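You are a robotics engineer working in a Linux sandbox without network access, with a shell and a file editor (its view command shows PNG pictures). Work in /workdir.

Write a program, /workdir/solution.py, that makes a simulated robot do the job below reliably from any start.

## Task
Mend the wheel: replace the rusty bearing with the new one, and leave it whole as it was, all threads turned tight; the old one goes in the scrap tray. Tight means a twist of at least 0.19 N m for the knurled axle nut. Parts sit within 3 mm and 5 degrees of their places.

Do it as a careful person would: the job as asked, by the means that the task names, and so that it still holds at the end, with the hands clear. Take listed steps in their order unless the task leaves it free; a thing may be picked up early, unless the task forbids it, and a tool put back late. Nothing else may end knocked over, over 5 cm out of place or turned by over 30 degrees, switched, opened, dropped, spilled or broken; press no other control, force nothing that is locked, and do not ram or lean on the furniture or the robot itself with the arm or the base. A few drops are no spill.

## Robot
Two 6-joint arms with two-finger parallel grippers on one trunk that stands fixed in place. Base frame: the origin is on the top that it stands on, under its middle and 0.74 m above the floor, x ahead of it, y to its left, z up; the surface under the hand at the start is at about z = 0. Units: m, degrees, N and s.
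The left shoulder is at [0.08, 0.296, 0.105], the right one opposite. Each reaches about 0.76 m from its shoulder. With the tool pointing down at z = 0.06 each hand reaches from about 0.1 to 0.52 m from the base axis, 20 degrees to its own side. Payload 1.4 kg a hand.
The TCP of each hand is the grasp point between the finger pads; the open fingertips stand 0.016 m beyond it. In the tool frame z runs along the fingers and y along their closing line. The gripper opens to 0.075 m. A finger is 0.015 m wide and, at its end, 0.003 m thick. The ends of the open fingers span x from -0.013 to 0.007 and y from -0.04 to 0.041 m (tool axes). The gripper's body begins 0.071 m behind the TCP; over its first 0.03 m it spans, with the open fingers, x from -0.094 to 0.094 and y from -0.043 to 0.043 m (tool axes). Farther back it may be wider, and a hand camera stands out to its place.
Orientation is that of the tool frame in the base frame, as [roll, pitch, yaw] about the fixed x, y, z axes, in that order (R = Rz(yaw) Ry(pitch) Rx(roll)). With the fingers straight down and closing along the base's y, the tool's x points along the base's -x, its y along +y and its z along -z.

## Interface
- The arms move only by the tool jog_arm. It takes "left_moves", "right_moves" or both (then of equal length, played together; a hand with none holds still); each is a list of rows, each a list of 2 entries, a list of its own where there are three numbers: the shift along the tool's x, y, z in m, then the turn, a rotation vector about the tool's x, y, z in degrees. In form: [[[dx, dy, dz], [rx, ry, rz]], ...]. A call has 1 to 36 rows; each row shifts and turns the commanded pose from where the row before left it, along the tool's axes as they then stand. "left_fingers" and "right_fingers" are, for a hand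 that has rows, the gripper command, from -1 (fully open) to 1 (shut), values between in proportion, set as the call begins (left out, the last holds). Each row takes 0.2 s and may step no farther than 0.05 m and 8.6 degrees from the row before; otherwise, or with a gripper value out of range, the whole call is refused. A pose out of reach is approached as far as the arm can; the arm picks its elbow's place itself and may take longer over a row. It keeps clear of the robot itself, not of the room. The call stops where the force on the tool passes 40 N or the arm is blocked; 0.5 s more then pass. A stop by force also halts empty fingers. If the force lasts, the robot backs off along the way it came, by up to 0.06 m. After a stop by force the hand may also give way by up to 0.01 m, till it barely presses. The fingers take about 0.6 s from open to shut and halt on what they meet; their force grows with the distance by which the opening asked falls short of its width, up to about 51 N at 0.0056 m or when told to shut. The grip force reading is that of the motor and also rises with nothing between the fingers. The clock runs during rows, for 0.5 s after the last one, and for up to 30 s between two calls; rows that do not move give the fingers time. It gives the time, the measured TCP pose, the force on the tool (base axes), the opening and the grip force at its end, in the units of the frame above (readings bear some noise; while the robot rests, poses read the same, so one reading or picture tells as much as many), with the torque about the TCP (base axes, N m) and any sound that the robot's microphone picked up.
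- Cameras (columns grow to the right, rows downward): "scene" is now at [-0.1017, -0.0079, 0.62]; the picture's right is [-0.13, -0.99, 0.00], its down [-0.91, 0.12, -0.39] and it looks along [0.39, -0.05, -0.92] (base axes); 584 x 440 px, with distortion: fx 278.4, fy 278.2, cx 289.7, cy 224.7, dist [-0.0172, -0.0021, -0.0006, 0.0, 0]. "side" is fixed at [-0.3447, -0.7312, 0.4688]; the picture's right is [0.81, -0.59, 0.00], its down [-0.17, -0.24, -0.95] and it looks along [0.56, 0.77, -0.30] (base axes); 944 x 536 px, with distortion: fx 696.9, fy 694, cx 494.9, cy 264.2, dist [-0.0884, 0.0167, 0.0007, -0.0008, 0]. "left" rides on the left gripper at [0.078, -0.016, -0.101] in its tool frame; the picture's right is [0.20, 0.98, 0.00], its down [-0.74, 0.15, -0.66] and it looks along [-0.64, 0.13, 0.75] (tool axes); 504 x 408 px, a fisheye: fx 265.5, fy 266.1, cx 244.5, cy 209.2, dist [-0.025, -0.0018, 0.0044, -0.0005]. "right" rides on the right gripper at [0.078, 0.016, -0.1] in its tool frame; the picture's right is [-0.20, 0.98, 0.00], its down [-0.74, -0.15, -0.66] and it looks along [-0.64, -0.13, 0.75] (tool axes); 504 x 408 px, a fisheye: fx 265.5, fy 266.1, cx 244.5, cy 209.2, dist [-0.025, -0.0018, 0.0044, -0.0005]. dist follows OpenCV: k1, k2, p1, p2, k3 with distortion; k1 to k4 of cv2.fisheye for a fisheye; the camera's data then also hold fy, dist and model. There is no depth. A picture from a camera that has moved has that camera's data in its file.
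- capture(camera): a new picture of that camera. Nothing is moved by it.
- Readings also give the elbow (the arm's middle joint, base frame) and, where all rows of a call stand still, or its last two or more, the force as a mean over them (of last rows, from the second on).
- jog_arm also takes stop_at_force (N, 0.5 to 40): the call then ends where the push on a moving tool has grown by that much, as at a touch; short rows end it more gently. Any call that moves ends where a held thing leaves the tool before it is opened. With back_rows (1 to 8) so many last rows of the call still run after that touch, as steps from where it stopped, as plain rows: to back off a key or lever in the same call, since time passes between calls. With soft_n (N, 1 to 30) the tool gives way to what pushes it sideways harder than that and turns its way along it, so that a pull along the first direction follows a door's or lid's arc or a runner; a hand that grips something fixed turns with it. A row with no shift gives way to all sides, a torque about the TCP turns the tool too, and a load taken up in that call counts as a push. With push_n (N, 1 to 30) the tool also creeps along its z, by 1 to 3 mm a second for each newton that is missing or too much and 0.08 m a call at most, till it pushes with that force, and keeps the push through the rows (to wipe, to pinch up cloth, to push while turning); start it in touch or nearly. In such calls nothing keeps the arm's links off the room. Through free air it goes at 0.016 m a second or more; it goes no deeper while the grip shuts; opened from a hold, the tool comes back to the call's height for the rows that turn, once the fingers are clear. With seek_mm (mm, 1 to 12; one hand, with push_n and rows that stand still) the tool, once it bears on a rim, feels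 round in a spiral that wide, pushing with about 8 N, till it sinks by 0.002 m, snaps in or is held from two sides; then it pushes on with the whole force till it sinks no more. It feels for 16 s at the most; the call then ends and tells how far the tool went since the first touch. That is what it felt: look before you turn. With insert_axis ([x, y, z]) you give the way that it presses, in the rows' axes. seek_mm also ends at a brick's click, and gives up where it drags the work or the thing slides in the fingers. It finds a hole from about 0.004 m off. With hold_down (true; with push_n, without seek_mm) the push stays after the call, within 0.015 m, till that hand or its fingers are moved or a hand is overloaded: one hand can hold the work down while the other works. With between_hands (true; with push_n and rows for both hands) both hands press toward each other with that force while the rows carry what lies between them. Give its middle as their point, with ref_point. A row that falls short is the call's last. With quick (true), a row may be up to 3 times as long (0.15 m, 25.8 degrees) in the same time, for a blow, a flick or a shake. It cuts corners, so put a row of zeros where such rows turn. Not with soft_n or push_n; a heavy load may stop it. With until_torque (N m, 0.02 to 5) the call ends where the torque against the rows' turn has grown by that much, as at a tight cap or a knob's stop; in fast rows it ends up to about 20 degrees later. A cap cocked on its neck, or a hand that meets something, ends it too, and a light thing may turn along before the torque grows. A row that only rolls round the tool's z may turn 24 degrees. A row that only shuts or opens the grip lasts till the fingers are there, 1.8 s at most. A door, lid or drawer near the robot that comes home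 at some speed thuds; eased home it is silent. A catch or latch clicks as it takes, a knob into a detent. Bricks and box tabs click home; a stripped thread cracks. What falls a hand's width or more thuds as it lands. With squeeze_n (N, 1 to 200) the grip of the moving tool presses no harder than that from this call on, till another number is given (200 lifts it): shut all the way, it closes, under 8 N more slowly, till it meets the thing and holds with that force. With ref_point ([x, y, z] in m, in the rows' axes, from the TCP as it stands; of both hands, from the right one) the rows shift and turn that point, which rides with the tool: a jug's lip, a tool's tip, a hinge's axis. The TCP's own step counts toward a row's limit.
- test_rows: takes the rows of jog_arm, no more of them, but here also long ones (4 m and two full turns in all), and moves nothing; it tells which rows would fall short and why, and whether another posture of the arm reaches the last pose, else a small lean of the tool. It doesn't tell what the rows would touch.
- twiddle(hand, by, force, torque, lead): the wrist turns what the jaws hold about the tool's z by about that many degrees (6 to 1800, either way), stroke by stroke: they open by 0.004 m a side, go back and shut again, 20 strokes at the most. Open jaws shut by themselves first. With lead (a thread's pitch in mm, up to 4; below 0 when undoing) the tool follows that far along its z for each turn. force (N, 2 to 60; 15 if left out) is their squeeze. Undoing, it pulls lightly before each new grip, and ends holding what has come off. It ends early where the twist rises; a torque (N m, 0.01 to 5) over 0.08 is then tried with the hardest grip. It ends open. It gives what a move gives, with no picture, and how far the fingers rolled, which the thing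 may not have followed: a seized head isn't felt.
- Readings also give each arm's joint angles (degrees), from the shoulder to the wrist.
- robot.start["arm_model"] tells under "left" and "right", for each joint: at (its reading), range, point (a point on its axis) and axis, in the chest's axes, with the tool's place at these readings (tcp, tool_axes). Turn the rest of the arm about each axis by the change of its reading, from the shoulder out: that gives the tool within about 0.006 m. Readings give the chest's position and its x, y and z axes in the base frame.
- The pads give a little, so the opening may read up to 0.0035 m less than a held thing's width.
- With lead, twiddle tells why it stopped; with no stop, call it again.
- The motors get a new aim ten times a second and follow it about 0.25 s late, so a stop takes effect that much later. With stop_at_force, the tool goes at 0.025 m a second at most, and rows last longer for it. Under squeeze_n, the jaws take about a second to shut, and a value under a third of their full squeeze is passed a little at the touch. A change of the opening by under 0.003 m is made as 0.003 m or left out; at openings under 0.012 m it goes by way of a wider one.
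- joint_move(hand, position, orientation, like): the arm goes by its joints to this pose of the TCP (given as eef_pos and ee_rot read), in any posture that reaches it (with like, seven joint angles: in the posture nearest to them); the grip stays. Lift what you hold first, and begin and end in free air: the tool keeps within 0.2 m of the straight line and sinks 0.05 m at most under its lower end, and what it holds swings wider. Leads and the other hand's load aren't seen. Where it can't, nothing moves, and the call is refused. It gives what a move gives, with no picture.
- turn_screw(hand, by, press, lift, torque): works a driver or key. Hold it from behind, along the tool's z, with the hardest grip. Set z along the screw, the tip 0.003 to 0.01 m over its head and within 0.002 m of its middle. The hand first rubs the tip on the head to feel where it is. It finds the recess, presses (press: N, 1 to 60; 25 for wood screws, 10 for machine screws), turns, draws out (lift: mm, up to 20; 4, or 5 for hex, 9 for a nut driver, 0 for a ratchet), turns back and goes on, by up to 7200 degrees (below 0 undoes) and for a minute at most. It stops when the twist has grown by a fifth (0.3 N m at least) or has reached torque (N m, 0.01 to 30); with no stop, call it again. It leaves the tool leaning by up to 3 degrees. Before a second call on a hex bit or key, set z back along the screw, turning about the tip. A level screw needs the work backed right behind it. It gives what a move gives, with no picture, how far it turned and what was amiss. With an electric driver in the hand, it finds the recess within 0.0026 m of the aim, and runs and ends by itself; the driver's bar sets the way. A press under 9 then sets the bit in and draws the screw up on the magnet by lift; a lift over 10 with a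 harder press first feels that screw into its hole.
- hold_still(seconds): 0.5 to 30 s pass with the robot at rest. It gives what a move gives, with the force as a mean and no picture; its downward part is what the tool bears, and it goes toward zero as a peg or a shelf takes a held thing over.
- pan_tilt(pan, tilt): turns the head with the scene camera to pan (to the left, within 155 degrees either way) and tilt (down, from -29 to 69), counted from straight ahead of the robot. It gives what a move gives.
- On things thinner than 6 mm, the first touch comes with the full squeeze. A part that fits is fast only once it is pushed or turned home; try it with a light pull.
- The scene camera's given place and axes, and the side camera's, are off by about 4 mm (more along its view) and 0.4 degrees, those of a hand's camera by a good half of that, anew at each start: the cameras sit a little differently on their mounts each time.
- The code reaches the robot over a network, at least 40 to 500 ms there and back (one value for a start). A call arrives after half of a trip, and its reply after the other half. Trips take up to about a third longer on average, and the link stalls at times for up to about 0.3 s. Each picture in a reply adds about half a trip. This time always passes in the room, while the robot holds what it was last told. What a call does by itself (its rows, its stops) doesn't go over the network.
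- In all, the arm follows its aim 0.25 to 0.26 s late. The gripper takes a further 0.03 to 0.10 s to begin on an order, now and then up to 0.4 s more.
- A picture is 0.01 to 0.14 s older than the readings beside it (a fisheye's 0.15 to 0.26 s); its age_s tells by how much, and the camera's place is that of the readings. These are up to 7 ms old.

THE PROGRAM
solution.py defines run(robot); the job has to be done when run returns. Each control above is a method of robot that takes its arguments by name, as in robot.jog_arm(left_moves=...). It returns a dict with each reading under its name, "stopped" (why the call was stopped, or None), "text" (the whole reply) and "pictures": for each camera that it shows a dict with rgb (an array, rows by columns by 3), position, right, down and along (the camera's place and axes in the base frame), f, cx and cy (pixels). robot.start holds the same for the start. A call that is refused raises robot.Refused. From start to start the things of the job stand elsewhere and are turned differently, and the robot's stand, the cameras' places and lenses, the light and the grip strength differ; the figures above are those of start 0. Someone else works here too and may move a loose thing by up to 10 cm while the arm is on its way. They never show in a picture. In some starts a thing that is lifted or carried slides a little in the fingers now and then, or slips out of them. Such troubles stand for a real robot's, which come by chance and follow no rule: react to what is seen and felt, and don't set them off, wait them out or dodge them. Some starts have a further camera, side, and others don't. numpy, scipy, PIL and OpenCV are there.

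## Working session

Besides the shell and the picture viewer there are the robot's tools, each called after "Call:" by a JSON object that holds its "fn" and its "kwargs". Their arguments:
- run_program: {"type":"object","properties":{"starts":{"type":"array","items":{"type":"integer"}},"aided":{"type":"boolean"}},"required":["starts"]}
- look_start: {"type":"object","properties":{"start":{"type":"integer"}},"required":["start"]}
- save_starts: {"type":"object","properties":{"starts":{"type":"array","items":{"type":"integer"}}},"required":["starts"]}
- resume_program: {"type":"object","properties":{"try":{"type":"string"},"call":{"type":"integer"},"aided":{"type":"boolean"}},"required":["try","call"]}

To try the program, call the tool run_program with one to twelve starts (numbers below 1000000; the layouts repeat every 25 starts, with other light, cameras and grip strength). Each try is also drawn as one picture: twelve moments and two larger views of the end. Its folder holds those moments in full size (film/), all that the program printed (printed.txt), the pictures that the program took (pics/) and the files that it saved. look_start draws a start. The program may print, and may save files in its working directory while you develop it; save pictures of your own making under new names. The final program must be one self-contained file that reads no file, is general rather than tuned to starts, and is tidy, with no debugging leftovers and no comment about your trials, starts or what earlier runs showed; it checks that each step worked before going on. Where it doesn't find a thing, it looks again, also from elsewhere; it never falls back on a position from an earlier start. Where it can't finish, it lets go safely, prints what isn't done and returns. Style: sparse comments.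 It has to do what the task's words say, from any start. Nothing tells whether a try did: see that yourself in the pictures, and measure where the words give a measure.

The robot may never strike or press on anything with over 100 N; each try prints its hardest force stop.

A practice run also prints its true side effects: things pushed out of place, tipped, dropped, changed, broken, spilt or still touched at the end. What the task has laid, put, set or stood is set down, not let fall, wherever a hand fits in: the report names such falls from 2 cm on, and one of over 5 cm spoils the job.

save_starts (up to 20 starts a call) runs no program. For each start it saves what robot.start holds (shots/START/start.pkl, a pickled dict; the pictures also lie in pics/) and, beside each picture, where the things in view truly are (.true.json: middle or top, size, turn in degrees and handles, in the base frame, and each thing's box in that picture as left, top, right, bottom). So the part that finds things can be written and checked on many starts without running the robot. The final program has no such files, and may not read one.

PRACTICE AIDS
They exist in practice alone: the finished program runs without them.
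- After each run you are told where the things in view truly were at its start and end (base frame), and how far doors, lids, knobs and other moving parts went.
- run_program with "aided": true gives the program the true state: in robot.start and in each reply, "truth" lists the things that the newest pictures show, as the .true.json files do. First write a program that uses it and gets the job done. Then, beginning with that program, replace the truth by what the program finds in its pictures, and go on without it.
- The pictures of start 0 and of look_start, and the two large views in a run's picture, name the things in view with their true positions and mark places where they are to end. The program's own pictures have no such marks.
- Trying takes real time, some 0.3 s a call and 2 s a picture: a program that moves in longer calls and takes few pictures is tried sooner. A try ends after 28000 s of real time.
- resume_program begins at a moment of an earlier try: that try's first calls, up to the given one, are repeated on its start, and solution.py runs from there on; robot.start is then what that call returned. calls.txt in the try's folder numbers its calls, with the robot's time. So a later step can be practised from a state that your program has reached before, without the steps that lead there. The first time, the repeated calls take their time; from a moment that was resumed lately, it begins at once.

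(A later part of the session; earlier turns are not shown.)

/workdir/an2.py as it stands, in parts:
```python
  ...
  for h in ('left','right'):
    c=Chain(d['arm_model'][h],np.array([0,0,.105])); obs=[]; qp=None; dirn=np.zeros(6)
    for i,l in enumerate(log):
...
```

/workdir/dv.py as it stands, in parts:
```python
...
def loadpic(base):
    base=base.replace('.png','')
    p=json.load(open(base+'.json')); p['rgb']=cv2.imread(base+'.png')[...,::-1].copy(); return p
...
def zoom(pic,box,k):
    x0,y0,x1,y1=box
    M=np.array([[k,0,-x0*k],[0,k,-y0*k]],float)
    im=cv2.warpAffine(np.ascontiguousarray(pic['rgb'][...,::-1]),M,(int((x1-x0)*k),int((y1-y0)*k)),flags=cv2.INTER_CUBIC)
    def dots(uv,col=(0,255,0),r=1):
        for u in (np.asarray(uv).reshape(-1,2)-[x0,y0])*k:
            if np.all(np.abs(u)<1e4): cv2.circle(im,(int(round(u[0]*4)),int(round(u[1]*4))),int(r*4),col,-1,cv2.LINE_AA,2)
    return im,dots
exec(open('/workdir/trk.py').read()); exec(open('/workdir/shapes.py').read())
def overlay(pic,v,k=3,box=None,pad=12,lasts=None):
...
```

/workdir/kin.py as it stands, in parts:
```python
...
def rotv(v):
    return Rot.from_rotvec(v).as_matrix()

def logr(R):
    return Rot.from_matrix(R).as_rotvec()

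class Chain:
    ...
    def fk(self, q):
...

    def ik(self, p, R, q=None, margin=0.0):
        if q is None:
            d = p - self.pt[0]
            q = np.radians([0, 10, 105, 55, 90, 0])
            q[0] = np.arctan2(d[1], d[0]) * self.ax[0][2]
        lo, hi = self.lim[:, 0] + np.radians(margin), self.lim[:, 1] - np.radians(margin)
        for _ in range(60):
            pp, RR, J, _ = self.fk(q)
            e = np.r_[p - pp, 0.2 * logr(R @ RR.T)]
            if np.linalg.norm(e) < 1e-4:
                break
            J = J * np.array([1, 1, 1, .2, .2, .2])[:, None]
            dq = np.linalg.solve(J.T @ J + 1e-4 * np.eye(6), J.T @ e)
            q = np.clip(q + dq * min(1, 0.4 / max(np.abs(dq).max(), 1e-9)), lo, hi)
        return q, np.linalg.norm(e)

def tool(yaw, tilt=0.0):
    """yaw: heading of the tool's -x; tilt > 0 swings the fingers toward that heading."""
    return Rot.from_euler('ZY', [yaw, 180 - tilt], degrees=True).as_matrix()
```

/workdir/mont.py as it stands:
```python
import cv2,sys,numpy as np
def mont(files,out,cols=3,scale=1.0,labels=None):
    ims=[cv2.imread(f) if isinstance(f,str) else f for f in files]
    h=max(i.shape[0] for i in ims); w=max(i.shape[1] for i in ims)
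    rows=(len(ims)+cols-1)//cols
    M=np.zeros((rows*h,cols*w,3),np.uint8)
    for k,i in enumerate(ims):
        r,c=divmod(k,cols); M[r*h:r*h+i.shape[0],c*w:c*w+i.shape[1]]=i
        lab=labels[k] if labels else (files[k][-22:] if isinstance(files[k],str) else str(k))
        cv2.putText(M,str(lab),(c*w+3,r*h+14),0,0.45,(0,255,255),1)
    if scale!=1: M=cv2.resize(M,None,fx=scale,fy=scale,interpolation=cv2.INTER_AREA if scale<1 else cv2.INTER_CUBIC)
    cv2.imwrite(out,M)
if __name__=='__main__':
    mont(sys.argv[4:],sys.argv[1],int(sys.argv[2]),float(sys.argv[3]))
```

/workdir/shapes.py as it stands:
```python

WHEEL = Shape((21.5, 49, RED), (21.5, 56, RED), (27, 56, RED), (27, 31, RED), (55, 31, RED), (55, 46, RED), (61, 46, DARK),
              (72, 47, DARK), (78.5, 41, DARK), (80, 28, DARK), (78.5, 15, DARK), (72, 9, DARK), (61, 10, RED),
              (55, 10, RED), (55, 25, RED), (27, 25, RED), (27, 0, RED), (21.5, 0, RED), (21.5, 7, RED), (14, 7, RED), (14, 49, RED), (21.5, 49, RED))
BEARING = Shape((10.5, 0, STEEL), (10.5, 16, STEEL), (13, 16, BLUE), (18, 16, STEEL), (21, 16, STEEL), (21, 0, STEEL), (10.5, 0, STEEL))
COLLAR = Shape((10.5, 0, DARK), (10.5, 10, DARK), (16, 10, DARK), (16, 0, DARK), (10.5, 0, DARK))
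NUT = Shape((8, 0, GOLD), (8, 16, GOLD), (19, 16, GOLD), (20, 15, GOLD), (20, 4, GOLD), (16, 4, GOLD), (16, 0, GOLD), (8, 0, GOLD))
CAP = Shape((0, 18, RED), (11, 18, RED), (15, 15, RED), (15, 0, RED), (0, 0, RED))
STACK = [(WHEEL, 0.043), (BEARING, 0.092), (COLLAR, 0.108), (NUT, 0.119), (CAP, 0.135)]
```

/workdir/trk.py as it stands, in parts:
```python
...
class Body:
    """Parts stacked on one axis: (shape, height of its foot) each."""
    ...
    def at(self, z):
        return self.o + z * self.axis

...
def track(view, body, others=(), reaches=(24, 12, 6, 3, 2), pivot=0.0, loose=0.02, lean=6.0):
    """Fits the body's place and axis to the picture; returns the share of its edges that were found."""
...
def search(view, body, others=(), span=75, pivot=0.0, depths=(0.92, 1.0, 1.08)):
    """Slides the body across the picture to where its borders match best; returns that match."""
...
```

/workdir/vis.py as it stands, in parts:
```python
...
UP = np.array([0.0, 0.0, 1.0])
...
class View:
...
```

View /workdir/m.png

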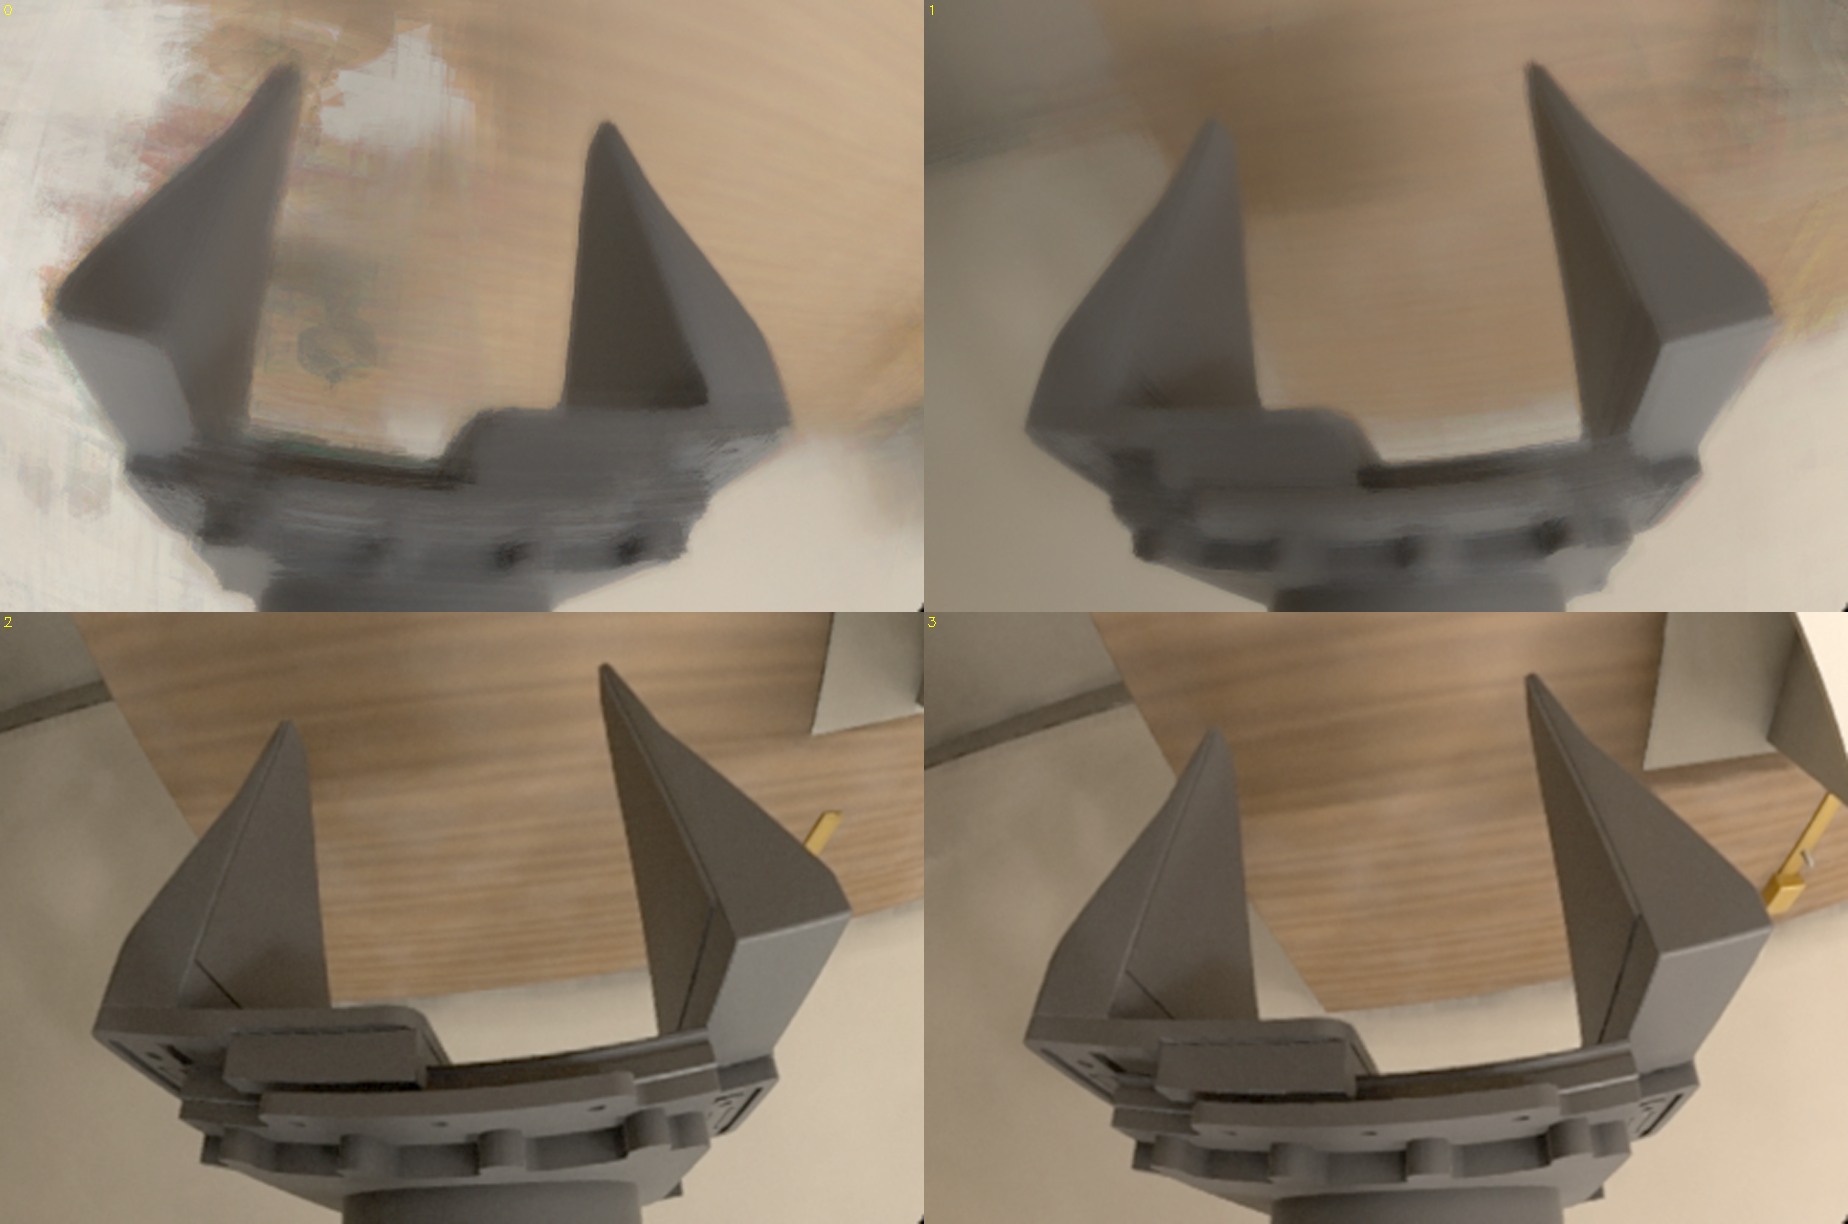

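```bash
cd /workdir; cat > arm.py <<'E'

LEAD_UP = np.radians([0.28, 0.6, 0.55, 0.6, 0.38, 0.38])
LEAD_DOWN = np.radians([0.3, 0.6, 0.85, 0.6, 0.45, 0.42])
STILL = [[0, 0, 0], [0, 0, 0]]


class Trouble(Exception):
    pass


class Arm:
    """One arm. Poses are true ones: the read joints plus offsets learnt from the hand camera."""

    def __init__(self, robot, name, model):
        self.robot, self.name = robot, name
        self.chain = Chain(model, np.array(robot.start['chest position']))
        self.base = self.chain.pt[0]
        self.off = np.radians([0, 1.0, 0.5, 1.5, 0, 0])
        self.cov = np.diag(np.radians([2.5, 1.2, 1.2, 2.5, 2.0, 2.0]) ** 2)
        self.read(robot.start)
        self.aim, self.seen_at = self.q.copy(), self.q.copy()

    def read(self, reply):
        n = self.name
        self.reply = reply
        joints = np.radians(np.array(reply[n + '_joint angles'])[self.chain.idx])
        R = Rot.from_euler('xyz', reply[n + '_ee_rot'], degrees=True).as_matrix()
        self.read_pose = np.array(reply[n + '_eef_pos']), R
        self.q = self.chain.ik(*self.read_pose, joints, margin=-5)[0]
        self.force, self.moment = np.array(reply[n + '_contact_force']), np.array(reply[n + '_moment'])
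        self.gap = reply[n + '_finger_gap']
        return reply

    @property
    def pose(self):
        return self.chain.fk(self.q + self.off)[:2]

    def heading(self, p):
        return np.degrees(np.arctan2(p[1] - self.base[1], p[0] - self.base[0]))

    def solve(self, p, R, seed=None, margin=1.0):
        q, miss = self.chain.ik(p, R, self.q if seed is None else seed, margin, self.off)
        return q, miss

    def jog(self, rows, fingers=None, **options):
        if fingers is not None:
            options[self.name + '_fingers'] = fingers
        return self.read(self.robot.jog_arm(**{self.name + '_moves': rows}, **options))

    def drive(self, path, rest=2, **options):
        """Follows joint positions, each aim leading by the joint's friction."""
        rows, way, last = [], np.zeros(6), self.q.copy()
        p0, R0 = self.chain.fk(self.aim)[:2]
        for q in path:
            step = q - last
            moving = np.abs(step) > np.radians(0.025)
            way, last = np.where(moving, np.sign(step), way), np.where(moving, q, last)
            self.aim = np.where(moving, q + np.where(step > 0, LEAD_UP, -LEAD_DOWN), self.aim)
            self.aim = np.clip(self.aim, *self.chain.lim.T)
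            p, R = self.chain.fk(self.aim)[:2]
            rows.append([(R0.T @ (p - p0)).tolist(), np.degrees(logr(R0.T @ R)).tolist()])
            p0, R0 = p, R
        rows += [STILL] * rest
        before = self.q
        for i in range(0, len(rows), 36):
            reply = self.jog(rows[i:i + 36], **options)
            if reply['stopped']:
                break
        moved = (way != 0) & (np.abs(self.q - before) > np.radians(0.05))
        self.aim = np.where(moved, self.q + np.where(way > 0, LEAD_UP, -LEAD_DOWN), self.aim)
        self.aim = np.clip(self.aim, self.q - LEAD_DOWN, self.q + LEAD_UP)
        return reply

    def path(self, *goals, step=0.025):
        """Joint positions along straight lines through the goal poses, easing off at the end."""
        (p0, R0), q, out = self.pose, self.q, []
        for i, (p, R) in enumerate(goals):
            w = logr(R0.T @ R)
            n = max(1, int(np.ceil(max(np.linalg.norm(p - p0) / step, np.degrees(np.linalg.norm(w)) / 5))))
            shares = list(np.arange(1, n + 1) / n)
            if i == len(goals) - 1 and n > 1:
                shares[-1:] = [1 - 0.5 / n, 1 - 0.2 / n, 1 - 0.05 / n, 1]
            for s in shares:
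                q, miss = self.solve(p0 + s * (p - p0), R0 @ rotv(s * w), q)
                out.append(q)
            p0, R0 = p, R
        return out

    def move(self, *goals, step=0.025, **options):
        return self.drive(self.path(*goals, step=step), **options)

    def settle(self, p, R, tol=0.0004, tries=6):
        for _ in range(tries):
            here, axes = self.pose
            d = p - here
            if np.hypot(d[0], d[1]) < tol and abs(d[2]) < 2 * tol and np.linalg.norm(logr(axes.T @ R)) < 25 * tol:
                return True
            self.move((p, R))
        return False

    def look(self):
        pic = self.robot.capture(camera=self.name)['pictures'][self.name]
        view = View(pic)
        p, R = self.read_pose
        view.mount = R.T @ (view.o - p), R.T @ view.R
        self.place_view(view)
        return view

    def place_view(self, view):
        p, R = self.pose
        view.o, view.R = p + R @ view.mount[0], R @ view.mount[1]

    def learn(self, seen, known, pivot, noise=(0.0002, 0.0002, 0.0002, 0.004, 0.004)):
        """Updates the joint offsets so that a body seen by the hand camera comes to lie where it is known to be."""
        gone = np.degrees(np.abs(self.q - self.seen_at))
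        self.cov = self.cov + np.diag(np.radians(0.05 + 0.1 * np.tanh(gone) + 0.008 * gone.max()) ** 2)
        self.seen_at = self.q.copy()
        p, R = self.pose
        point, axis = R.T @ (seen.at(pivot) - p), R.T @ seen.axis
        start = self.off.copy()
        for _ in range(3):
            p, R, J, _ = self.chain.fk(self.q + self.off)
            H = np.vstack([J[:3] + np.cross(J[3:].T, R @ point).T, np.cross(J[3:].T, R @ axis).T[:2]])
            e = np.r_[known.at(pivot) - p - R @ point, (known.axis - R @ axis)[:2]]
            K = self.cov @ H.T @ np.linalg.inv(H @ self.cov @ H.T + np.diag(np.square(noise)))
            self.off = start + K @ (e + H @ (self.off - start))
        self.cov = (np.eye(6) - K @ H) @ self.cov
E
python3 - <<'E'
s=open('kin.py').read()
s=s.replace("def ik(self, p, R, q=None, margin=0.0):","def ik(self, p, R, q=None, margin=0.0, off=0.0):").replace("pp, RR, J, _ = self.fk(q)\n","pp, RR, J, _ = self.fk(q + off)\n").replace("< 1e-4:\n                break","< 1e-5:\n                break")
open('kin.py','w').write(s)
E
cat > devlib.py <<'E'

import pickle, time
np.set_printoptions(precision=1, suppress=True, linewidth=200)

def show(A, tag=''):
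    r = A.reply; p, R = A.pose
    extra = [l for l in r['text'].split('\n') if not l.startswith(('left_', 'right_', 'chest', 'head', 'clock')) and 'allow a turn' not in l]
    print(f"{tag} t={r['clock']} p={p*1000} z={np.degrees(R[:2,2])} q5={np.degrees(A.q[3]):.1f} F={A.force} M={A.moment*100} gap={A.gap*1000:.1f} g={r[A.name+'_grasp_force']}", r['stopped'] or '', *extra)

def truth(r, keys=('bearing', 'wheel', 'collar', 'nut', 'cap')):
    return '; '.join(f"{o['name'][:9]} {[round(x*1000) for x in o['centre']]} t{o['tilt']} y{o['yaw']:.0f}" for o in r.get('truth', []) if any(k in o['name'] for k in keys))

def sight(A, parts, W, pivot=0.1, others=(), wide=True):
    v = A.look(); b = Body(parts, W)
    s = search(v, b, pivot=pivot) if wide else 0
    q = track(v, b, others, pivot=pivot, reaches=(12, 6, 3, 2, 2))
    print('  sight s=%.2f q=%.2f' % (s, q), (b.at(pivot) - W - pivot * UP) * 1000, np.degrees(b.axis[:2]))
    if q > 0.4: A.learn(b, Body(parts, W), pivot); A.place_view(v)
    return v

MODEL = __MODEL__
E
cat > mk.py <<'E'
import sys,pickle
d=pickle.load(open('shots/0/start.pkl','rb'))
src=''.join(open(f).read() for f in('kin.py','vis.py','trk.py','shapes.py','arm.py'))+open('devlib.py').read().replace('__MODEL__',repr(d['arm_model']))+open(sys.argv[1]).read()
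open('solution.py','w').write(src)
E
cat > e4.py <<'E'
def run(robot):
    L=Arm(robot,'left',MODEL['left'])
    W=np.array([0.165,0.05,0]); az=L.heading(W)
    L.move((np.array([0.25,0.26,0.17]),tool(-10,10)),(np.array([0.2,0.17,0.21]),tool(az,20)),(W+[0,0,0.21],tool(az,20))); show(L)
    sight(L,STACK,W)
    L.move((W+[0,0,0.18],tool(az,6))); show(L)
    sight(L,STACK,W); print(np.degrees(L.off))
    R=tool(az,0)
    for z in (0.168,0.155):
        for i in range(4):
            L.move((W+[0,0,z],R),step=0.006); show(L)
        sight(L,STACK,W)
    L.settle(W+[0,0,0.155],R); show(L)
    L.jog([STILL]*4,fingers=1); show(L,'grip')
    sight(L,STACK,W)
    for z in (0.158,0.161,0.164,0.167,0.170,0.173):
        L.move((W+[0,0,z],R),step=0.006); show(L); print(truth(robot.capture(camera='side'),['cap']))
    L.move((W+[0,0.01,0.19],tool(az,10))); show(L)
    sight(L,STACK[:-1],W)
    print(truth(robot.capture(camera='side')))
    P=np.array([0.14,0.19,0])
    L.move((P+[0,0,0.17],tool(az,5)),(P+[0,0,0.04],R)); show(L)
    L.move((P+[0,0,0.0],R),step=0.004,stop_at_force=6); show(L)
    L.jog([STILL]*3); show(L)
    L.look()
    L.jog([STILL]*4,fingers=-1); show(L,'open')
    L.move((P+[0,0,0.06],R)); show(L); L.look()
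    print(truth(robot.capture(camera='scene')))
    L.move((P+[0,0,0.17],tool(az,5)),(W+[0,0,0.172],tool(az,3))); show(L)
    sight(L,STACK[:-1],W)
    L.move((W+[0,0,0.139],R),step=0.01); L.settle(W+[0,0,0.139],R); show(L)
    sight(L,STACK[:-1],W)
    L.settle(W+[0,0,0.139],R); show(L)
    print(np.degrees(L.off).tolist())
    for by in (-90,90):
        L.read(robot.twiddle(hand='left',by=by,force=30,lead=2*np.sign(by))); show(L,'twiddle')
        print(truth(robot.capture(camera='side')))
E
python3 mk.py e4.py
```

```text
(no output)
```

Call:
{"fn": "run_program", "kwargs": {"starts": [0], "aided": true}}

```text
start 0: the program ran to its end; ended at 103 s after 60 calls; force stops 0; side effects: axle nut is still touched; picture: runs/006_start0/film.png
truly, at the start (base frame, m): bearing middle [0.041, -0.127, 0.008], turned -161.0 degrees; sack truck wheel middle [0.165, 0.05, 0.071], turned -90.0 degrees; bearing middle [0.165, 0.05, 0.1], turned -90.0 degrees; spacer collar middle [0.165, 0.05, 0.113], turned -90.0 degrees; knurled axle nut middle [0.165, 0.05, 0.127], turned -90.0 degrees; hub cap middle [0.165, 0.05, 0.144], turned -90.0 degrees; scrap tray inside top [0.26, -0.22, 0.004], turned -90.0 degrees; leaflet middle [0.398, 0.096, 0.133], turned -91.0 degrees; scrap tray middle [0.26, -0.22, 0.018], turned -90.0 degrees; deadbolt middle [0.665, -0.01, 0.01], turned -11.0 degrees
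truly, at the end (base frame, m): bearing middle [0.041, -0.127, 0.008], turned -161.0 degrees; sack truck wheel middle [0.165, 0.05, 0.071], turned -90.0 degrees; bearing middle [0.165, 0.05, 0.1], turned -90.0 degrees; spacer collar middle [0.165, 0.05, 0.113], turned -90.0 degrees; knurled axle nut middle [0.165, 0.05, 0.127], turned -83.0 degrees; hub cap middle [0.13, 0.192, 0.009], turned -91.0 degrees; scrap tray inside top [0.26, -0.22, 0.004], turned -90.0 degrees; scrap tray middle [0.26, -0.22, 0.018], turned -90.0 degrees; leaflet middle [0.398, 0.096, 0.133], turned -91.0 degrees; deadbolt middle [0.665, -0.01, 0.01], turned -11.0 degrees
1.5 -2.   2.5] M=[ 1. 11.  3.] gap=28.8 g=51.2  left hand out of reach, approached as far as the arm can: row 11 (row 11: the arm would meet the robot's body; short by 0.018 m and 1.0 degrees)
 t=42.2 p=[137.9 188.1  82.2] z=[ 1.  -1.6] q5=68.5 F=[-2.  -1.7  2. ] M=[ 0. 10.  4.] gap=28.8 g=50.7  left hand out of reach, approached as far as the arm can: row 1 (row 1: the arm would meet the robot's body; short by 0.004 m and 0.0 degrees)
 t=43.4 p=[137.9 188.1  82.1] z=[ 1.  -1.5] q5=68.5 F=[-1.8 -1.4  2.6] M=[-2.  8.  5.] gap=28.8 g=51.1 
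open t=45.4 p=[138.9 188.5  81.8] z=[ 1.  -1.6] q5=68.4 F=[-1.7 -1.1  2.9] M=[5. 9. 5.] gap=74.9 g=0.1 
 t=46.2 p=[138.9 188.6  81.7] z=[ 1.  -1.6] q5=68.4 F=[-1.8 -1.9  4. ] M=[7. 9. 3.] gap=74.9 g=0.0  left hand out of reach, approached as far as the arm can: row 1 (row 1: the arm would meet the robot's body; short by 0.022 m and 2.0 degrees)
bearing [41, -127, 8] t0 y-161; sack truc [165, 50, 71] t0 y-90; bearing [165, 50, 100] t0 y-90; spacer co [165, 50, 113] t0 y-90; knurled a [165, 50, 127] t0 y-90; hub cap [130, 192, 9] t0 y-91
 t=50.2 p=[166.   51.7 169.1] z=[ 1.7 -2.2] q5=83.7 F=[-1.6  5.  -5. ] M=[-4.  2. -5.] gap=74.9 g=0.0 
  sight s=0.83 q=0.79 [-1.5 -0.  -0.4] [ 0.1 -0.3]
 t=60.6 p=[164.3  48.5 139.2] z=[ 0.1 -0.3] q5=79.3 F=[ 3.6 -5.9  3.8] M=[ 2.  7. -3.] gap=74.9 g=0.1 
  sight s=0.79 q=0.71 [-0.7 -0.9  0.5] [-0.1 -0. ]
 t=68.7 p=[164.2  50.5 139.3] z=[-0.   0.2] q5=79.8 F=[ 1.2 -1.7  0.6] M=[11.  2.  1.] gap=74.9 g=0.1 
[1.0704153863221102, 0.10611699694780033, 0.3799582792583954, -0.16956228406970644, 2.3358594074619803, -0.711706997022318]
twiddle t=98.2 p=[182.6  39.  139.5] z=[ 2.8 -2.7] q5=76.5 F=[-0.1  2.  -1. ] M=[-5. -4.  7.] gap=74.9 g=0.1 it turns too hard, or the strokes slip, at about 0.58 N m fingers rolled: -15.0 strokes: 2 stopped: it turns too hard, or the strokes slip, at about 0.58 N m
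bearing [41, -127, 8] t0 y-161; sack truc [165, 50, 71] t0 y-90; bearing [165, 50, 100] t0 y-90; spacer co [165, 50, 113] t0 y-90; knurled a [165, 50, 127] t0 y-83; hub cap [130, 192, 9] t0 y-91
twiddle t=103.2 p=[184.4  35.9 139.1] z=[ 3.4 -3.4] q5=75.6 F=[ 1.2  2.  -1.3] M=[-7. -1.  4.] gap=0.0 g=10.7 the jaws are shut, and hold nothing fingers rolled: 0.0 strokes: 0 stopped: the jaws are shut, and hold nothing
bearing [41, -127, 8] t0 y-161; sack truc [165, 50, 71] t0 y-90; bearing [165, 50, 100] t0 y-90; spacer co [165, 50, 113] t0 y-90; knurled a [165, 50, 127] t0 y-83; hub cap [130, 192, 9] t0 y-91
```

```bash
cd /workdir; head -42 runs/006_start0/printed.txt | cut -c1-170; ls runs/006_start0/pics | grep png | tr '\n' ' '; tail -12 runs/006_start0/calls.txt
```

```text
 t=5.8 p=[164.8  51.1 209.4] z=[  7.5 -18. ] q5=74.0 F=[ 0.7  4.9 -4.9] M=[10. 10. -4.] gap=74.9 g=0.1 
  sight s=0.67 q=0.82 [-8.2  6.9 -5.9] [ 2.9 -1.1]
 t=8.8 p=[164.4  48.8 181.2] z=[ 2.7 -5.7] q5=82.5 F=[-3.5  4.5 -4.3] M=[-3. -7. -2.] gap=74.9 g=0.0 
  sight s=0.81 q=0.83 [-0.3  0.9  0.1] [ 0.4 -0.2]
[ 1.4  0.5 -0.1  0.2  2.2 -0.3]
 t=11.8 p=[164.4  50.6 168.1] z=[-0.2  0. ] q5=86.0 F=[-4.   4.  -4.2] M=[-2. -8.  8.] gap=74.9 g=0.1 
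 t=13.0 p=[164.3  49.1 167.6] z=[ 0.  -0.2] q5=85.7 F=[-3.3  5.4 -3.2] M=[ 5.  7. 10.] gap=74.9 g=0.0 
 t=14.2 p=[164.9  51.2 168.5] z=[-0.1  0.3] q5=86.3 F=[-3.6  5.6 -4.8] M=[-6.  4. -4.] gap=74.9 g=0.1 
 t=15.4 p=[164.3  50.3 168.5] z=[-0.2  0.1] q5=86.1 F=[ 0.3 -0.7  0.9] M=[ 7. -4.  3.] gap=74.9 g=0.1 
  sight s=0.86 q=0.83 [-1.   0.1 -0.2] [ 0.2 -0.2]
 t=18.4 p=[166.   47.8 154. ] z=[ 0.2 -0.2] q5=82.6 F=[ 2.1 -4.8  2.6] M=[ 5.  8. -9.] gap=74.9 g=0.0 
 t=19.6 p=[165.3  51.9 153.7] z=[-0.3  0.7] q5=83.3 F=[ 1.8 -6.5  1.8] M=[ -5. -12.   8.] gap=74.9 g=0.1 
 t=20.8 p=[164.9  49.5 154.4] z=[0.  0.1] q5=82.9 F=[ 0.7 -0.1 -2.7] M=[ 4.  5. -5.] gap=74.9 g=0.2 
 t=22.0 p=[165.8  50.2 155. ] z=[-0.  -0.1] q5=82.9 F=[-1.3 -0.9 -2.5] M=[-1. -6.  4.] gap=74.9 g=0.0 
  sight s=0.77 q=0.79 [0.4 0.5 0.9] [-0.1  0.1]
 t=24.0 p=[165.1  49.9 155.2] z=[ 0.  -0.1] q5=83.1 F=[ 0.8 -1.4 -2.3] M=[-9.  4.  7.] gap=74.9 g=0.0 
grip t=25.8 p=[166.   50.3 155.3] z=[0.5 0.1] q5=83.1 F=[0.6 0.2 0.8] M=[-6. 14.  2.] gap=28.8 g=51.1 
  sight s=0.79 q=0.74 [-1.3 -0.1  0.1] [0. 0.]
 t=27.7 p=[167.8  51.2 154.9] z=[0.3 0.3] q5=83.2 F=[-1.7  5.9 -1.1] M=[ -7.   2. -11.] gap=28.8 g=51.0 
hub cap [165, 50, 144] t0 y-90
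 t=29.8 p=[165.8  50.  161. ] z=[0.2 0.4] q5=84.8 F=[ 1.2  2.5 -4.1] M=[-6. -7. -5.] gap=28.8 g=51.7  heard: pop
hub cap [164, 50, 150] t0 y-89
 t=31.2 p=[163.2  48.5 165.5] z=[-0.2 -0.4] q5=85.3 F=[ 1.1 -0.2 -4.4] M=[-3. -3.  5.] gap=28.8 g=50.9 
hub cap [161, 48, 154] t1 y-89
 t=32.6 p=[163.6  50.  166.3] z=[-0.2 -0.1] q5=85.7 F=[-2.   3.6 -3.4] M=[-8.  7.  0.] gap=28.8 g=51.3 
hub cap [161, 49, 155] t1 y-89
 t=34.1 p=[164.4  50.2 171.9] z=[-0.1 -0.3] q5=86.9 F=[-2.4  4.9 -4.7] M=[-6.  0.  4.] gap=28.8 g=50.7 
hub cap [161, 49, 161] t1 y-89
 t=35.5 p=[164.1  48.9 174. ] z=[ 0.2 -0.6] q5=87.0 F=[-1.9  6.9 -4.6] M=[-9.  5.  0.] gap=28.8 g=51.2 
hub cap [161, 48, 163] t1 y-89
 t=37.7 p=[166.1  57.9 189.1] z=[ 3.7 -9.2] q5=81.1 F=[ 1.1 -6.2  4.2] M=[11.  1.  6.] gap=28.8 g=51.5 
  sight s=0.72 q=0.67 [ 2.  -0.3 -0.3] [ 0.2 -0.5]
bearing [41, -127, 8] t0 y-161; sack truc [165, 50, 71] t0 y-90; bearing [165, 50, 100] t0 y-90; spacer co [165, 50, 113] t0 y-90; knurled a [165, 50, 127] t0 y-90; hub c
 t=41.4 p=[136.9 189.2  82.6] z=[ 0.9 -1.2] q5=68.9 F=[-1.5 -2.   2.5] M=[ 1. 11.  3.] gap=28.8 g=51.2  left hand out of reach, approached as far as the arm can: row 11 (
 t=42.2 p=[137.9 188.1  82.2] z=[ 1.  -1.6] q5=68.5 F=[-2.  -1.7  2. ] M=[ 0. 10.  4.] gap=28.8 g=50.7  left hand out of reach, approached as far as the arm can: row 1 (r
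 t=43.4 p=[137.9 188.1  82.1] z=[ 1.  -1.5] q5=68.5 F=[-1.8 -1.4  2.6] M=[-2.  8.  5.] gap=28.8 g=51.1 
open t=45.4 p=[138.9 188.5  81.8] z=[ 1.  -1.6] q5=68.4 F=[-1.7 -1.1  2.9] M=[5. 9. 5.] gap=74.9 g=0.1 
 t=46.2 p=[138.9 188.6  81.7] z=[ 1.  -1.6] q5=68.4 F=[-1.8 -1.9  4. ] M=[7. 9. 3.] gap=74.9 g=0.0  left hand out of reach, approached as far as the arm can: row 1 (row 1
bearing [41, -127, 8] t0 y-161; sack truc [165, 50, 71] t0 y-90; bearing [165, 50, 100] t0 y-90; spacer co [165, 50, 113] t0 y-90; knurled a [165, 50, 127] t0 y-90; hub c
 t=50.2 p=[166.   51.7 169.1] z=[ 1.7 -2.2] q5=83.7 F=[-1.6  5.  -5. ] M=[-4.  2. -5.] gap=74.9 g=0.0 
  sight s=0.83 q=0.79 [-1.5 -0.  -0.4] [ 0.1 -0.3]
 t=60.6 p=[164.3  48.5 139.2] z=[ 0.1 -0.3] q5=79.3 F=[ 3.6 -5.9  3.8] M=[ 2.  7. -3.] gap=74.9 g=0.1 
000_left.png 000_right.png 000_scene.png 000_side.png 003_left.png 005_left.png 011_left.png 017_left.png 021_left.png 023_side.png 026_side.png 028_side.png 030_side.png 032_side.png 035_side.png 037_left.png 038_side.png 043_left.png 046_left.png 047_scene.png 049_left.png 059_left.png 069_side.png 071_side.png 49 60.6 s jog_arm
50 60.7 s capture
51 62.5 s jog_arm
52 63.7 s jog_arm
53 65.0 s jog_arm
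54 66.2 s jog_arm
55 67.4 s jog_arm
56 68.7 s jog_arm
57 98.2 s twiddle
58 98.3 s capture
59 103.2 s twiddle
60 103.3 s capture
```

```bash
cd /workdir; cat > e5.py <<'E'
def run(robot):
    L=Arm(robot,'left',MODEL['left'])
    W=np.array([0.165,0.05,0]); az=L.heading(W)
    L.move((np.array([0.25,0.26,0.17]),tool(-10,10)),(np.array([0.2,0.17,0.21]),tool(az,20)),(W+[0,0,0.21],tool(az,20)))
    q0=L.aim.copy(); cur=[q0.copy()]; log=[]
    def cmd(ds,rest=2,tag=''):
        rows=[]
        for d in ds:
            p0,R0=L.chain.fk(cur[0])[:2]; cur[0]=q0+np.radians(d); p,R=L.chain.fk(cur[0])[:2]
            rows.append([(R0.T @ (p - p0)).tolist(), np.degrees(logr(R0.T @ R)).tolist()])
        L.jog(rows+[STILL]*rest); log.append((tag,np.degrees(cur[0]-q0),np.degrees(L.q-q0),L.force,L.moment,L.reply['clock']))
    S=np.array([1,1,-1,1,1,1.])
    for d in list(np.arange(0,1.6,.2))+list(np.arange(1.6,-1.6,-.2))+list(np.arange(-1.6,1.01,.2)): cmd([d*S],tag='st')
    for d in (-1,1,-1,1): 
        cmd([d*S],tag='jump'); cmd([d*S],rest=5,tag='wait')
    for d in (-1,1,-1,1): 
        cmd([x*S for x in np.linspace(-d,d,6)[1:]],tag='ramp'); cmd([d*S],rest=5,tag='wait')
    for j in range(6):
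        for d in (-1,1):
            x=S.copy(); x[j]*=d; cmd([x],tag='one%d'%j)
    pickle.dump(log,open('log.pkl','wb'))
E
python3 mk.py e5.py
```

```text
(no output)
```

Call:
{"fn": "run_program", "kwargs": {"starts": [0,1]}}

```text
start 0: the program ran to its end; ended at 94 s after 67 calls; force stops 0; side effects: none; picture: runs/007_start0/film.png
truly, at the start (base frame, m): bearing middle [0.041, -0.127, 0.008], turned -161.0 degrees; sack truck wheel middle [0.165, 0.05, 0.071], turned -90.0 degrees; bearing middle [0.165, 0.05, 0.1], turned -90.0 degrees; spacer collar middle [0.165, 0.05, 0.113], turned -90.0 degrees; knurled axle nut middle [0.165, 0.05, 0.127], turned -90.0 degrees; hub cap middle [0.165, 0.05, 0.144], turned -90.0 degrees; scrap tray inside top [0.26, -0.22, 0.004], turned -90.0 degrees; leaflet middle [0.398, 0.096, 0.133], turned -91.0 degrees; scrap tray middle [0.26, -0.22, 0.018], turned -90.0 degrees; deadbolt middle [0.665, -0.01, 0.01], turned -11.0 degrees
truly, at the end (base frame, m): bearing middle [0.041, -0.127, 0.008], turned -161.0 degrees; sack truck wheel middle [0.165, 0.05, 0.071], turned -90.0 degrees; bearing middle [0.165, 0.05, 0.1], turned -90.0 degrees; spacer collar middle [0.165, 0.05, 0.113], turned -90.0 degrees; knurled axle nut middle [0.165, 0.05, 0.127], turned -90.0 degrees; hub cap middle [0.165, 0.05, 0.144], turned -90.0 degrees; scrap tray inside top [0.26, -0.22, 0.004], turned -90.0 degrees; scrap tray middle [0.26, -0.22, 0.018], turned -90.0 degrees; leaflet middle [0.398, 0.096, 0.133], turned -91.0 degrees; deadbolt middle [0.665, -0.01, 0.01], turned -11.0 degrees

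start 1: the program ran to its end; ended at 92 s after 67 calls; force stops 0; side effects: none; picture: runs/007_start1/film.png
truly, at the start (base frame, m): bearing middle [0.114, -0.097, 0.008], turned 160.0 degrees; sack truck wheel middle [0.165, 0.05, 0.071], turned -90.0 degrees; bearing middle [0.165, 0.05, 0.1], turned -90.0 degrees; spacer collar middle [0.165, 0.05, 0.113], turned -90.0 degrees; knurled axle nut middle [0.165, 0.05, 0.127], turned -90.0 degrees; hub cap middle [0.165, 0.05, 0.144], turned -90.0 degrees; scrap tray inside top [0.26, -0.22, 0.004], turned -90.0 degrees; scrap tray middle [0.26, -0.22, 0.018], turned -90.0 degrees; leaflet middle [0.448, 0.114, 0.133], turned -80.0 degrees; deadbolt middle [0.665, -0.01, 0.01], turned -11.0 degrees
truly, at the end (base frame, m): bearing middle [0.114, -0.097, 0.008], turned 160.0 degrees; sack truck wheel middle [0.165, 0.05, 0.071], turned -90.0 degrees; bearing middle [0.165, 0.05, 0.1], turned -90.0 degrees; spacer collar middle [0.165, 0.05, 0.113], turned -90.0 degrees; knurled axle nut middle [0.165, 0.05, 0.127], turned -90.0 degrees; hub cap middle [0.165, 0.05, 0.144], turned -90.0 degrees; scrap tray inside top [0.26, -0.22, 0.004], turned -90.0 degrees; scrap tray middle [0.26, -0.22, 0.018], turned -90.0 degrees; leaflet middle [0.448, 0.114, 0.133], turned -80.0 degrees; deadbolt middle [0.665, -0.01, 0.01], turned -11.0 degrees
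```

```bash
cd /workdir; python3 - <<'E'
import pickle,numpy as np
np.set_printoptions(precision=2, suppress=True, linewidth=200,floatmode='fixed',sign=' ')
a=pickle.load(open('runs/007_start0/log.pkl','rb')); b=pickle.load(open('runs/007_start1/log.pkl','rb'))
S=np.array([1,1,-1,1,1,1.])
for x,y in zip(a,b):
    print(x[0][:4].ljust(4),'%5.1f'%(x[1][0] if x[0][:3]!='one' else x[1][int(x[0][3])]*S[int(x[0][3])]),x[2]*S,y[2]*S)
E
```

```text
st     0.0 [-0.27 -0.57 -0.80  0.62 -0.38 -0.37] [-0.15 -0.56 -0.74  0.67 -0.33 -0.26]
st     0.2 [-0.26 -0.64 -0.86  0.53 -0.37 -0.36] [ 0.02 -0.51 -0.67  0.68 -0.26 -0.10]
st     0.4 [-0.19 -0.26 -0.68  0.53 -0.33 -0.02] [ 0.40 -0.12 -0.34  0.63  0.22  0.34]
st     0.6 [ 0.06 -0.20 -0.55  0.60 -0.20  0.30] [ 0.41 -0.09 -0.29  0.65  0.22  0.35]
st     0.8 [ 0.41 -0.07 -0.29  0.63  0.32  0.35] [ 0.48 -0.05 -0.25  0.65  0.25  0.41]
st     1.0 [ 0.57  0.20 -0.18  0.58  0.46  0.68] [ 0.98  0.57  0.25  0.63  0.82  1.06]
st     1.2 [ 0.69  0.23 -0.08  0.66  0.55  0.89] [ 0.98  0.61  0.33  0.68  0.82  1.06]
st     1.4 [ 1.17  0.67  0.39  0.69  0.88  0.96] [ 1.61  0.65  0.44  0.76  1.22  1.55]
st     1.6 [ 1.18  0.61  0.33  0.60  0.88  0.97] [ 1.60  0.59  0.39  0.67  1.22  1.54]
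st     1.4 [ 1.19  0.64  0.38  0.62  0.89  0.98] [ 1.58  0.72  0.40  0.65  1.21  1.53]
st     1.2 [ 1.09  0.64  0.38  0.62  0.92  1.07] [ 1.55  0.74  0.45  0.67  1.24  1.59]
st     1.0 [ 1.09  0.64  0.41  0.64  0.92  1.07] [ 1.45  0.74  0.47  0.70  1.20  1.50]
st     0.8 [ 0.84  0.65  0.41  0.64  0.77  0.93] [ 1.46  0.76  0.49  0.69  1.20  1.50]
st     0.6 [ 0.84  0.65  0.44  0.66  0.77  0.93] [ 1.33  0.60  0.30  0.57  1.23  1.57]
st     0.4 [ 0.82  0.66  0.45  0.66  0.76  0.92] [ 1.31  0.62  0.34  0.59  1.22  1.55]
st     0.2 [ 0.62  0.56  0.34  0.55  0.56  0.91] [ 0.87  0.62  0.34  0.48  0.88  0.96]
st     0.0 [ 0.62  0.59  0.36  0.54  0.61  0.55] [ 0.86  0.60  0.33  0.48  0.88  0.95]
st    -0.2 [ 0.15  0.60  0.34  0.29  0.08  0.47] [ 0.78  0.65  0.45  0.35  0.93  0.60]
st    -0.4 [ 0.15  0.60  0.30  0.26  0.08  0.47] [ 0.79  0.65  0.42  0.33  0.97  0.70]
st    -0.6 [-0.04 -0.03 -0.14 -0.26 -0.11  0.02] [ 0.32  0.55  0.27 -0.03  0.55  0.64]
st    -0.8 [-0.18  0.03 -0.07 -0.15 -0.16 -0.11] [-0.07  0.01 -0.08 -0.55  0.27 -0.01]
st    -1.0 [-0.20  0.03 -0.06 -0.15 -0.17 -0.13] [-0.13 -0.01 -0.10 -0.55  0.25 -0.06]
st    -1.2 [-0.57 -0.35 -0.11 -0.41 -0.54 -0.74] [-0.36  0.01 -0.13 -0.60  0.08 -0.45]
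st    -1.4 [-0.68 -0.37 -0.13 -0.40 -0.60 -0.65] [-0.87 -0.30 -0.55 -1.00 -0.53 -0.91]
st    -1.6 [-1.34 -0.81 -0.95 -1.17 -1.42 -1.35] [-0.88 -0.33 -0.60 -1.02 -0.54 -0.92]
st    -1.4 [-1.34 -0.91 -1.05 -1.28 -1.43 -1.35] [-0.88 -0.33 -0.60 -1.02 -0.54 -0.92]
st    -1.2 [-1.19 -0.91 -1.08 -1.31 -1.30 -1.30] [-0.77 -0.36 -0.65 -1.04 -0.49 -0.82]
st    -1.0 [-1.13 -0.89 -1.06 -1.31 -1.28 -1.24] [-0.79 -0.35 -0.64 -1.04 -0.50 -0.84]
st    -0.8 [-0.97 -0.85 -0.95 -1.15 -1.27 -1.00] [-0.75 -0.39 -0.65 -1.01 -0.52 -0.89]
st    -0.6 [-0.97 -0.85 -0.95 -1.15 -1.27 -1.00] [-0.58 -0.38 -0.67 -1.03 -0.49 -0.83]
st    -0.4 [-0.92 -0.84 -0.94 -1.15 -1.22 -0.69] [-0.55 -0.36 -0.63 -1.01 -0.48 -0.80]
st    -0.2 [-0.78 -0.81 -0.90 -1.14 -1.12 -0.47] [-0.53 -0.36 -0.63 -1.02 -0.45 -0.51]
st     0.0 [-0.49 -0.78 -0.85 -1.12 -0.57 -0.57] [-0.14 -0.26 -0.54 -0.93 -0.21  0.03]
st     0.2 [-0.08 -0.84 -0.90 -0.90 -0.12 -0.01] [ 0.06 -0.20 -0.46 -0.92 -0.13  0.21]
st     0.4 [ 0.17 -0.84 -0.95 -0.95 -0.01  0.22] [ 0.32 -0.24 -0.50 -0.71  0.15  0.17]
st     0.6 [ 0.11 -0.66 -0.89 -0.67 -0.04  0.16] [ 0.72 -0.27 -0.57 -0.65  0.66  0.63]
st     0.8 [ 0.33 -0.03 -0.27 -0.08  0.28  0.46] [ 0.97 -0.18 -0.42 -0.59  0.76  0.86]
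st     1.0 [ 0.35 -0.03 -0.25 -0.05  0.29  0.48] [ 0.91  0.30 -0.03 -0.07  0.74  1.08]
jump  -1.0 [-0.37 -0.33 -0.40 -0.53 -0.18 -0.37] [-0.29 -0.34 -0.53 -0.65  0.19 -0.20]
wait  -1.0 [-0.39 -0.32 -0.39 -0.53 -0.19 -0.39] [-0.29 -0.34 -0.56 -0.67  0.19 -0.20]
jump   1.0 [ 0.50 -0.04 -0.40 -0.30  0.35  0.62] [ 0.89  0.17 -0.39 -0.40  0.58  0.70]
wait   1.0 [ 0.53 -0.02 -0.33 -0.25  0.36  0.64] [ 0.92  0.19 -0.35 -0.38  0.59  0.72]
jump  -1.0 [-0.57 -0.61 -0.48 -0.42 -0.38 -0.37] [-0.09 -0.59 -0.90 -0.86  0.31  0.08]
wait  -1.0 [-0.57 -0.62 -0.51 -0.44 -0.38 -0.37] [-0.11 -0.59 -0.93 -0.89  0.32 -0.13]
jump   1.0 [ 0.51 -0.06 -0.49  0.03  0.54  0.62] [ 0.92  0.37 -0.14 -0.35  0.71  1.00]
wait   1.0 [ 0.52 -0.03 -0.44  0.05  0.55  0.63] [ 0.94  0.31 -0.16 -0.42  0.76  1.11]
ramp  -1.0 [-0.48 -0.82 -0.75 -0.59 -0.44 -0.29] [-0.27 -0.26 -0.71 -0.70 -0.16 -0.10]
wait  -1.0 [-0.51 -0.84 -0.79 -0.61 -0.45 -0.31] [-0.28 -0.28 -0.75 -0.72 -0.17 -0.10]
ramp   1.0 [ 0.56 -0.02 -0.28 -0.00  0.31  0.76] [ 0.83  0.30 -0.17 -0.42  0.69  0.73]
wait   1.0 [ 0.58  0.01 -0.21  0.04  0.28  0.69] [ 0.85  0.26 -0.18 -0.49  0.70  0.75]
ramp  -1.0 [-0.20 -0.38 -0.35 -0.32 -0.13 -0.03] [-0.23  0.12 -0.28 -0.55  0.17 -0.24]
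wait  -1.0 [-0.23 -0.39 -0.36 -0.32 -0.14 -0.06] [-0.26  0.11 -0.29 -0.55  0.16 -0.27]
ramp   1.0 [ 0.65 -0.01 -0.30 -0.03  0.40  0.75] [ 0.96  0.41 -0.08 -0.33  0.90  0.76]
wait   1.0 [ 0.66  0.03 -0.24 -0.01  0.41  0.76] [ 0.96  0.42 -0.02 -0.28  0.90  0.76]
one0  -1.0 [-0.53  0.04 -0.31  0.12  0.51  0.77] [-0.01  0.36 -0.10 -0.29  0.98  1.16]
one0   1.0 [ 0.54  0.31 -0.17  0.18  0.39  0.74] [ 0.89  0.41 -0.03 -0.27  1.02  1.25]
one1  -1.0 [ 0.60 -0.05 -0.14  0.17  0.39  0.71] [ 0.93 -0.11  0.37  0.04  1.04  1.27]
one1   1.0 [ 0.78  0.28  0.07  0.26  0.51  0.78] [ 0.93  0.38  0.22 -0.01  0.99  1.19]
one2  -1.0 [ 0.75  0.21 -0.58  0.18  0.57  0.94] [ 0.96  0.46 -0.21 -0.01  0.99  1.23]
one2   1.0 [ 0.83  0.21 -0.31  0.15  0.60  1.01] [ 0.87  0.69  0.33  0.21  1.00  1.23]
one3  -1.0 [ 0.76  0.31  0.15 -0.09  0.53  1.03] [ 0.83  0.65  0.29 -0.51  0.96  1.10]
one3   1.0 [ 0.80  0.24  0.01  0.14  0.60  0.98] [ 0.86  0.61  0.27 -0.47  1.01  1.22]
one4  -1.0 [ 0.82  0.42  0.36  0.30 -0.29  1.00] [ 0.99  0.65  0.35 -0.35  0.22  1.24]
one4   1.0 [ 0.98  0.47  0.51  0.41  0.73  1.06] [ 0.92  0.64  0.34 -0.34  0.39  1.18]
one5  -1.0 [ 0.93  0.46  0.52  0.41  0.66 -0.28] [ 1.08  0.64  0.37 -0.32  0.84  0.13]
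one5   1.0 [ 0.94  0.49  0.55  0.42  0.68  0.47] [ 1.12  0.70  0.42 -0.22  0.87  0.90]
```

```bash
cd /workdir; python3 - <<'E'
exec(open('dv.py').read())
r='runs/006_start0/pics/'
ims=[zoom(loadpic(r+'021_left'),(140,40,360,240),3)[0],zoom(loadpic(r+'037_left'),(140,20,360,220),3)[0],zoom(loadpic(r+'059_left'),(140,40,360,240),3)[0],
zoom(loadpic(r+'038_side'),(410,230,520,330),6)[0],zoom(loadpic(r+'069_side'),(380,180,600,380),3)[0],zoom(loadpic(r+'049_left'),(190,90,300,190),6)[0]]
mont(ims,'m.png',3)
E
```

```text
(no output)
```

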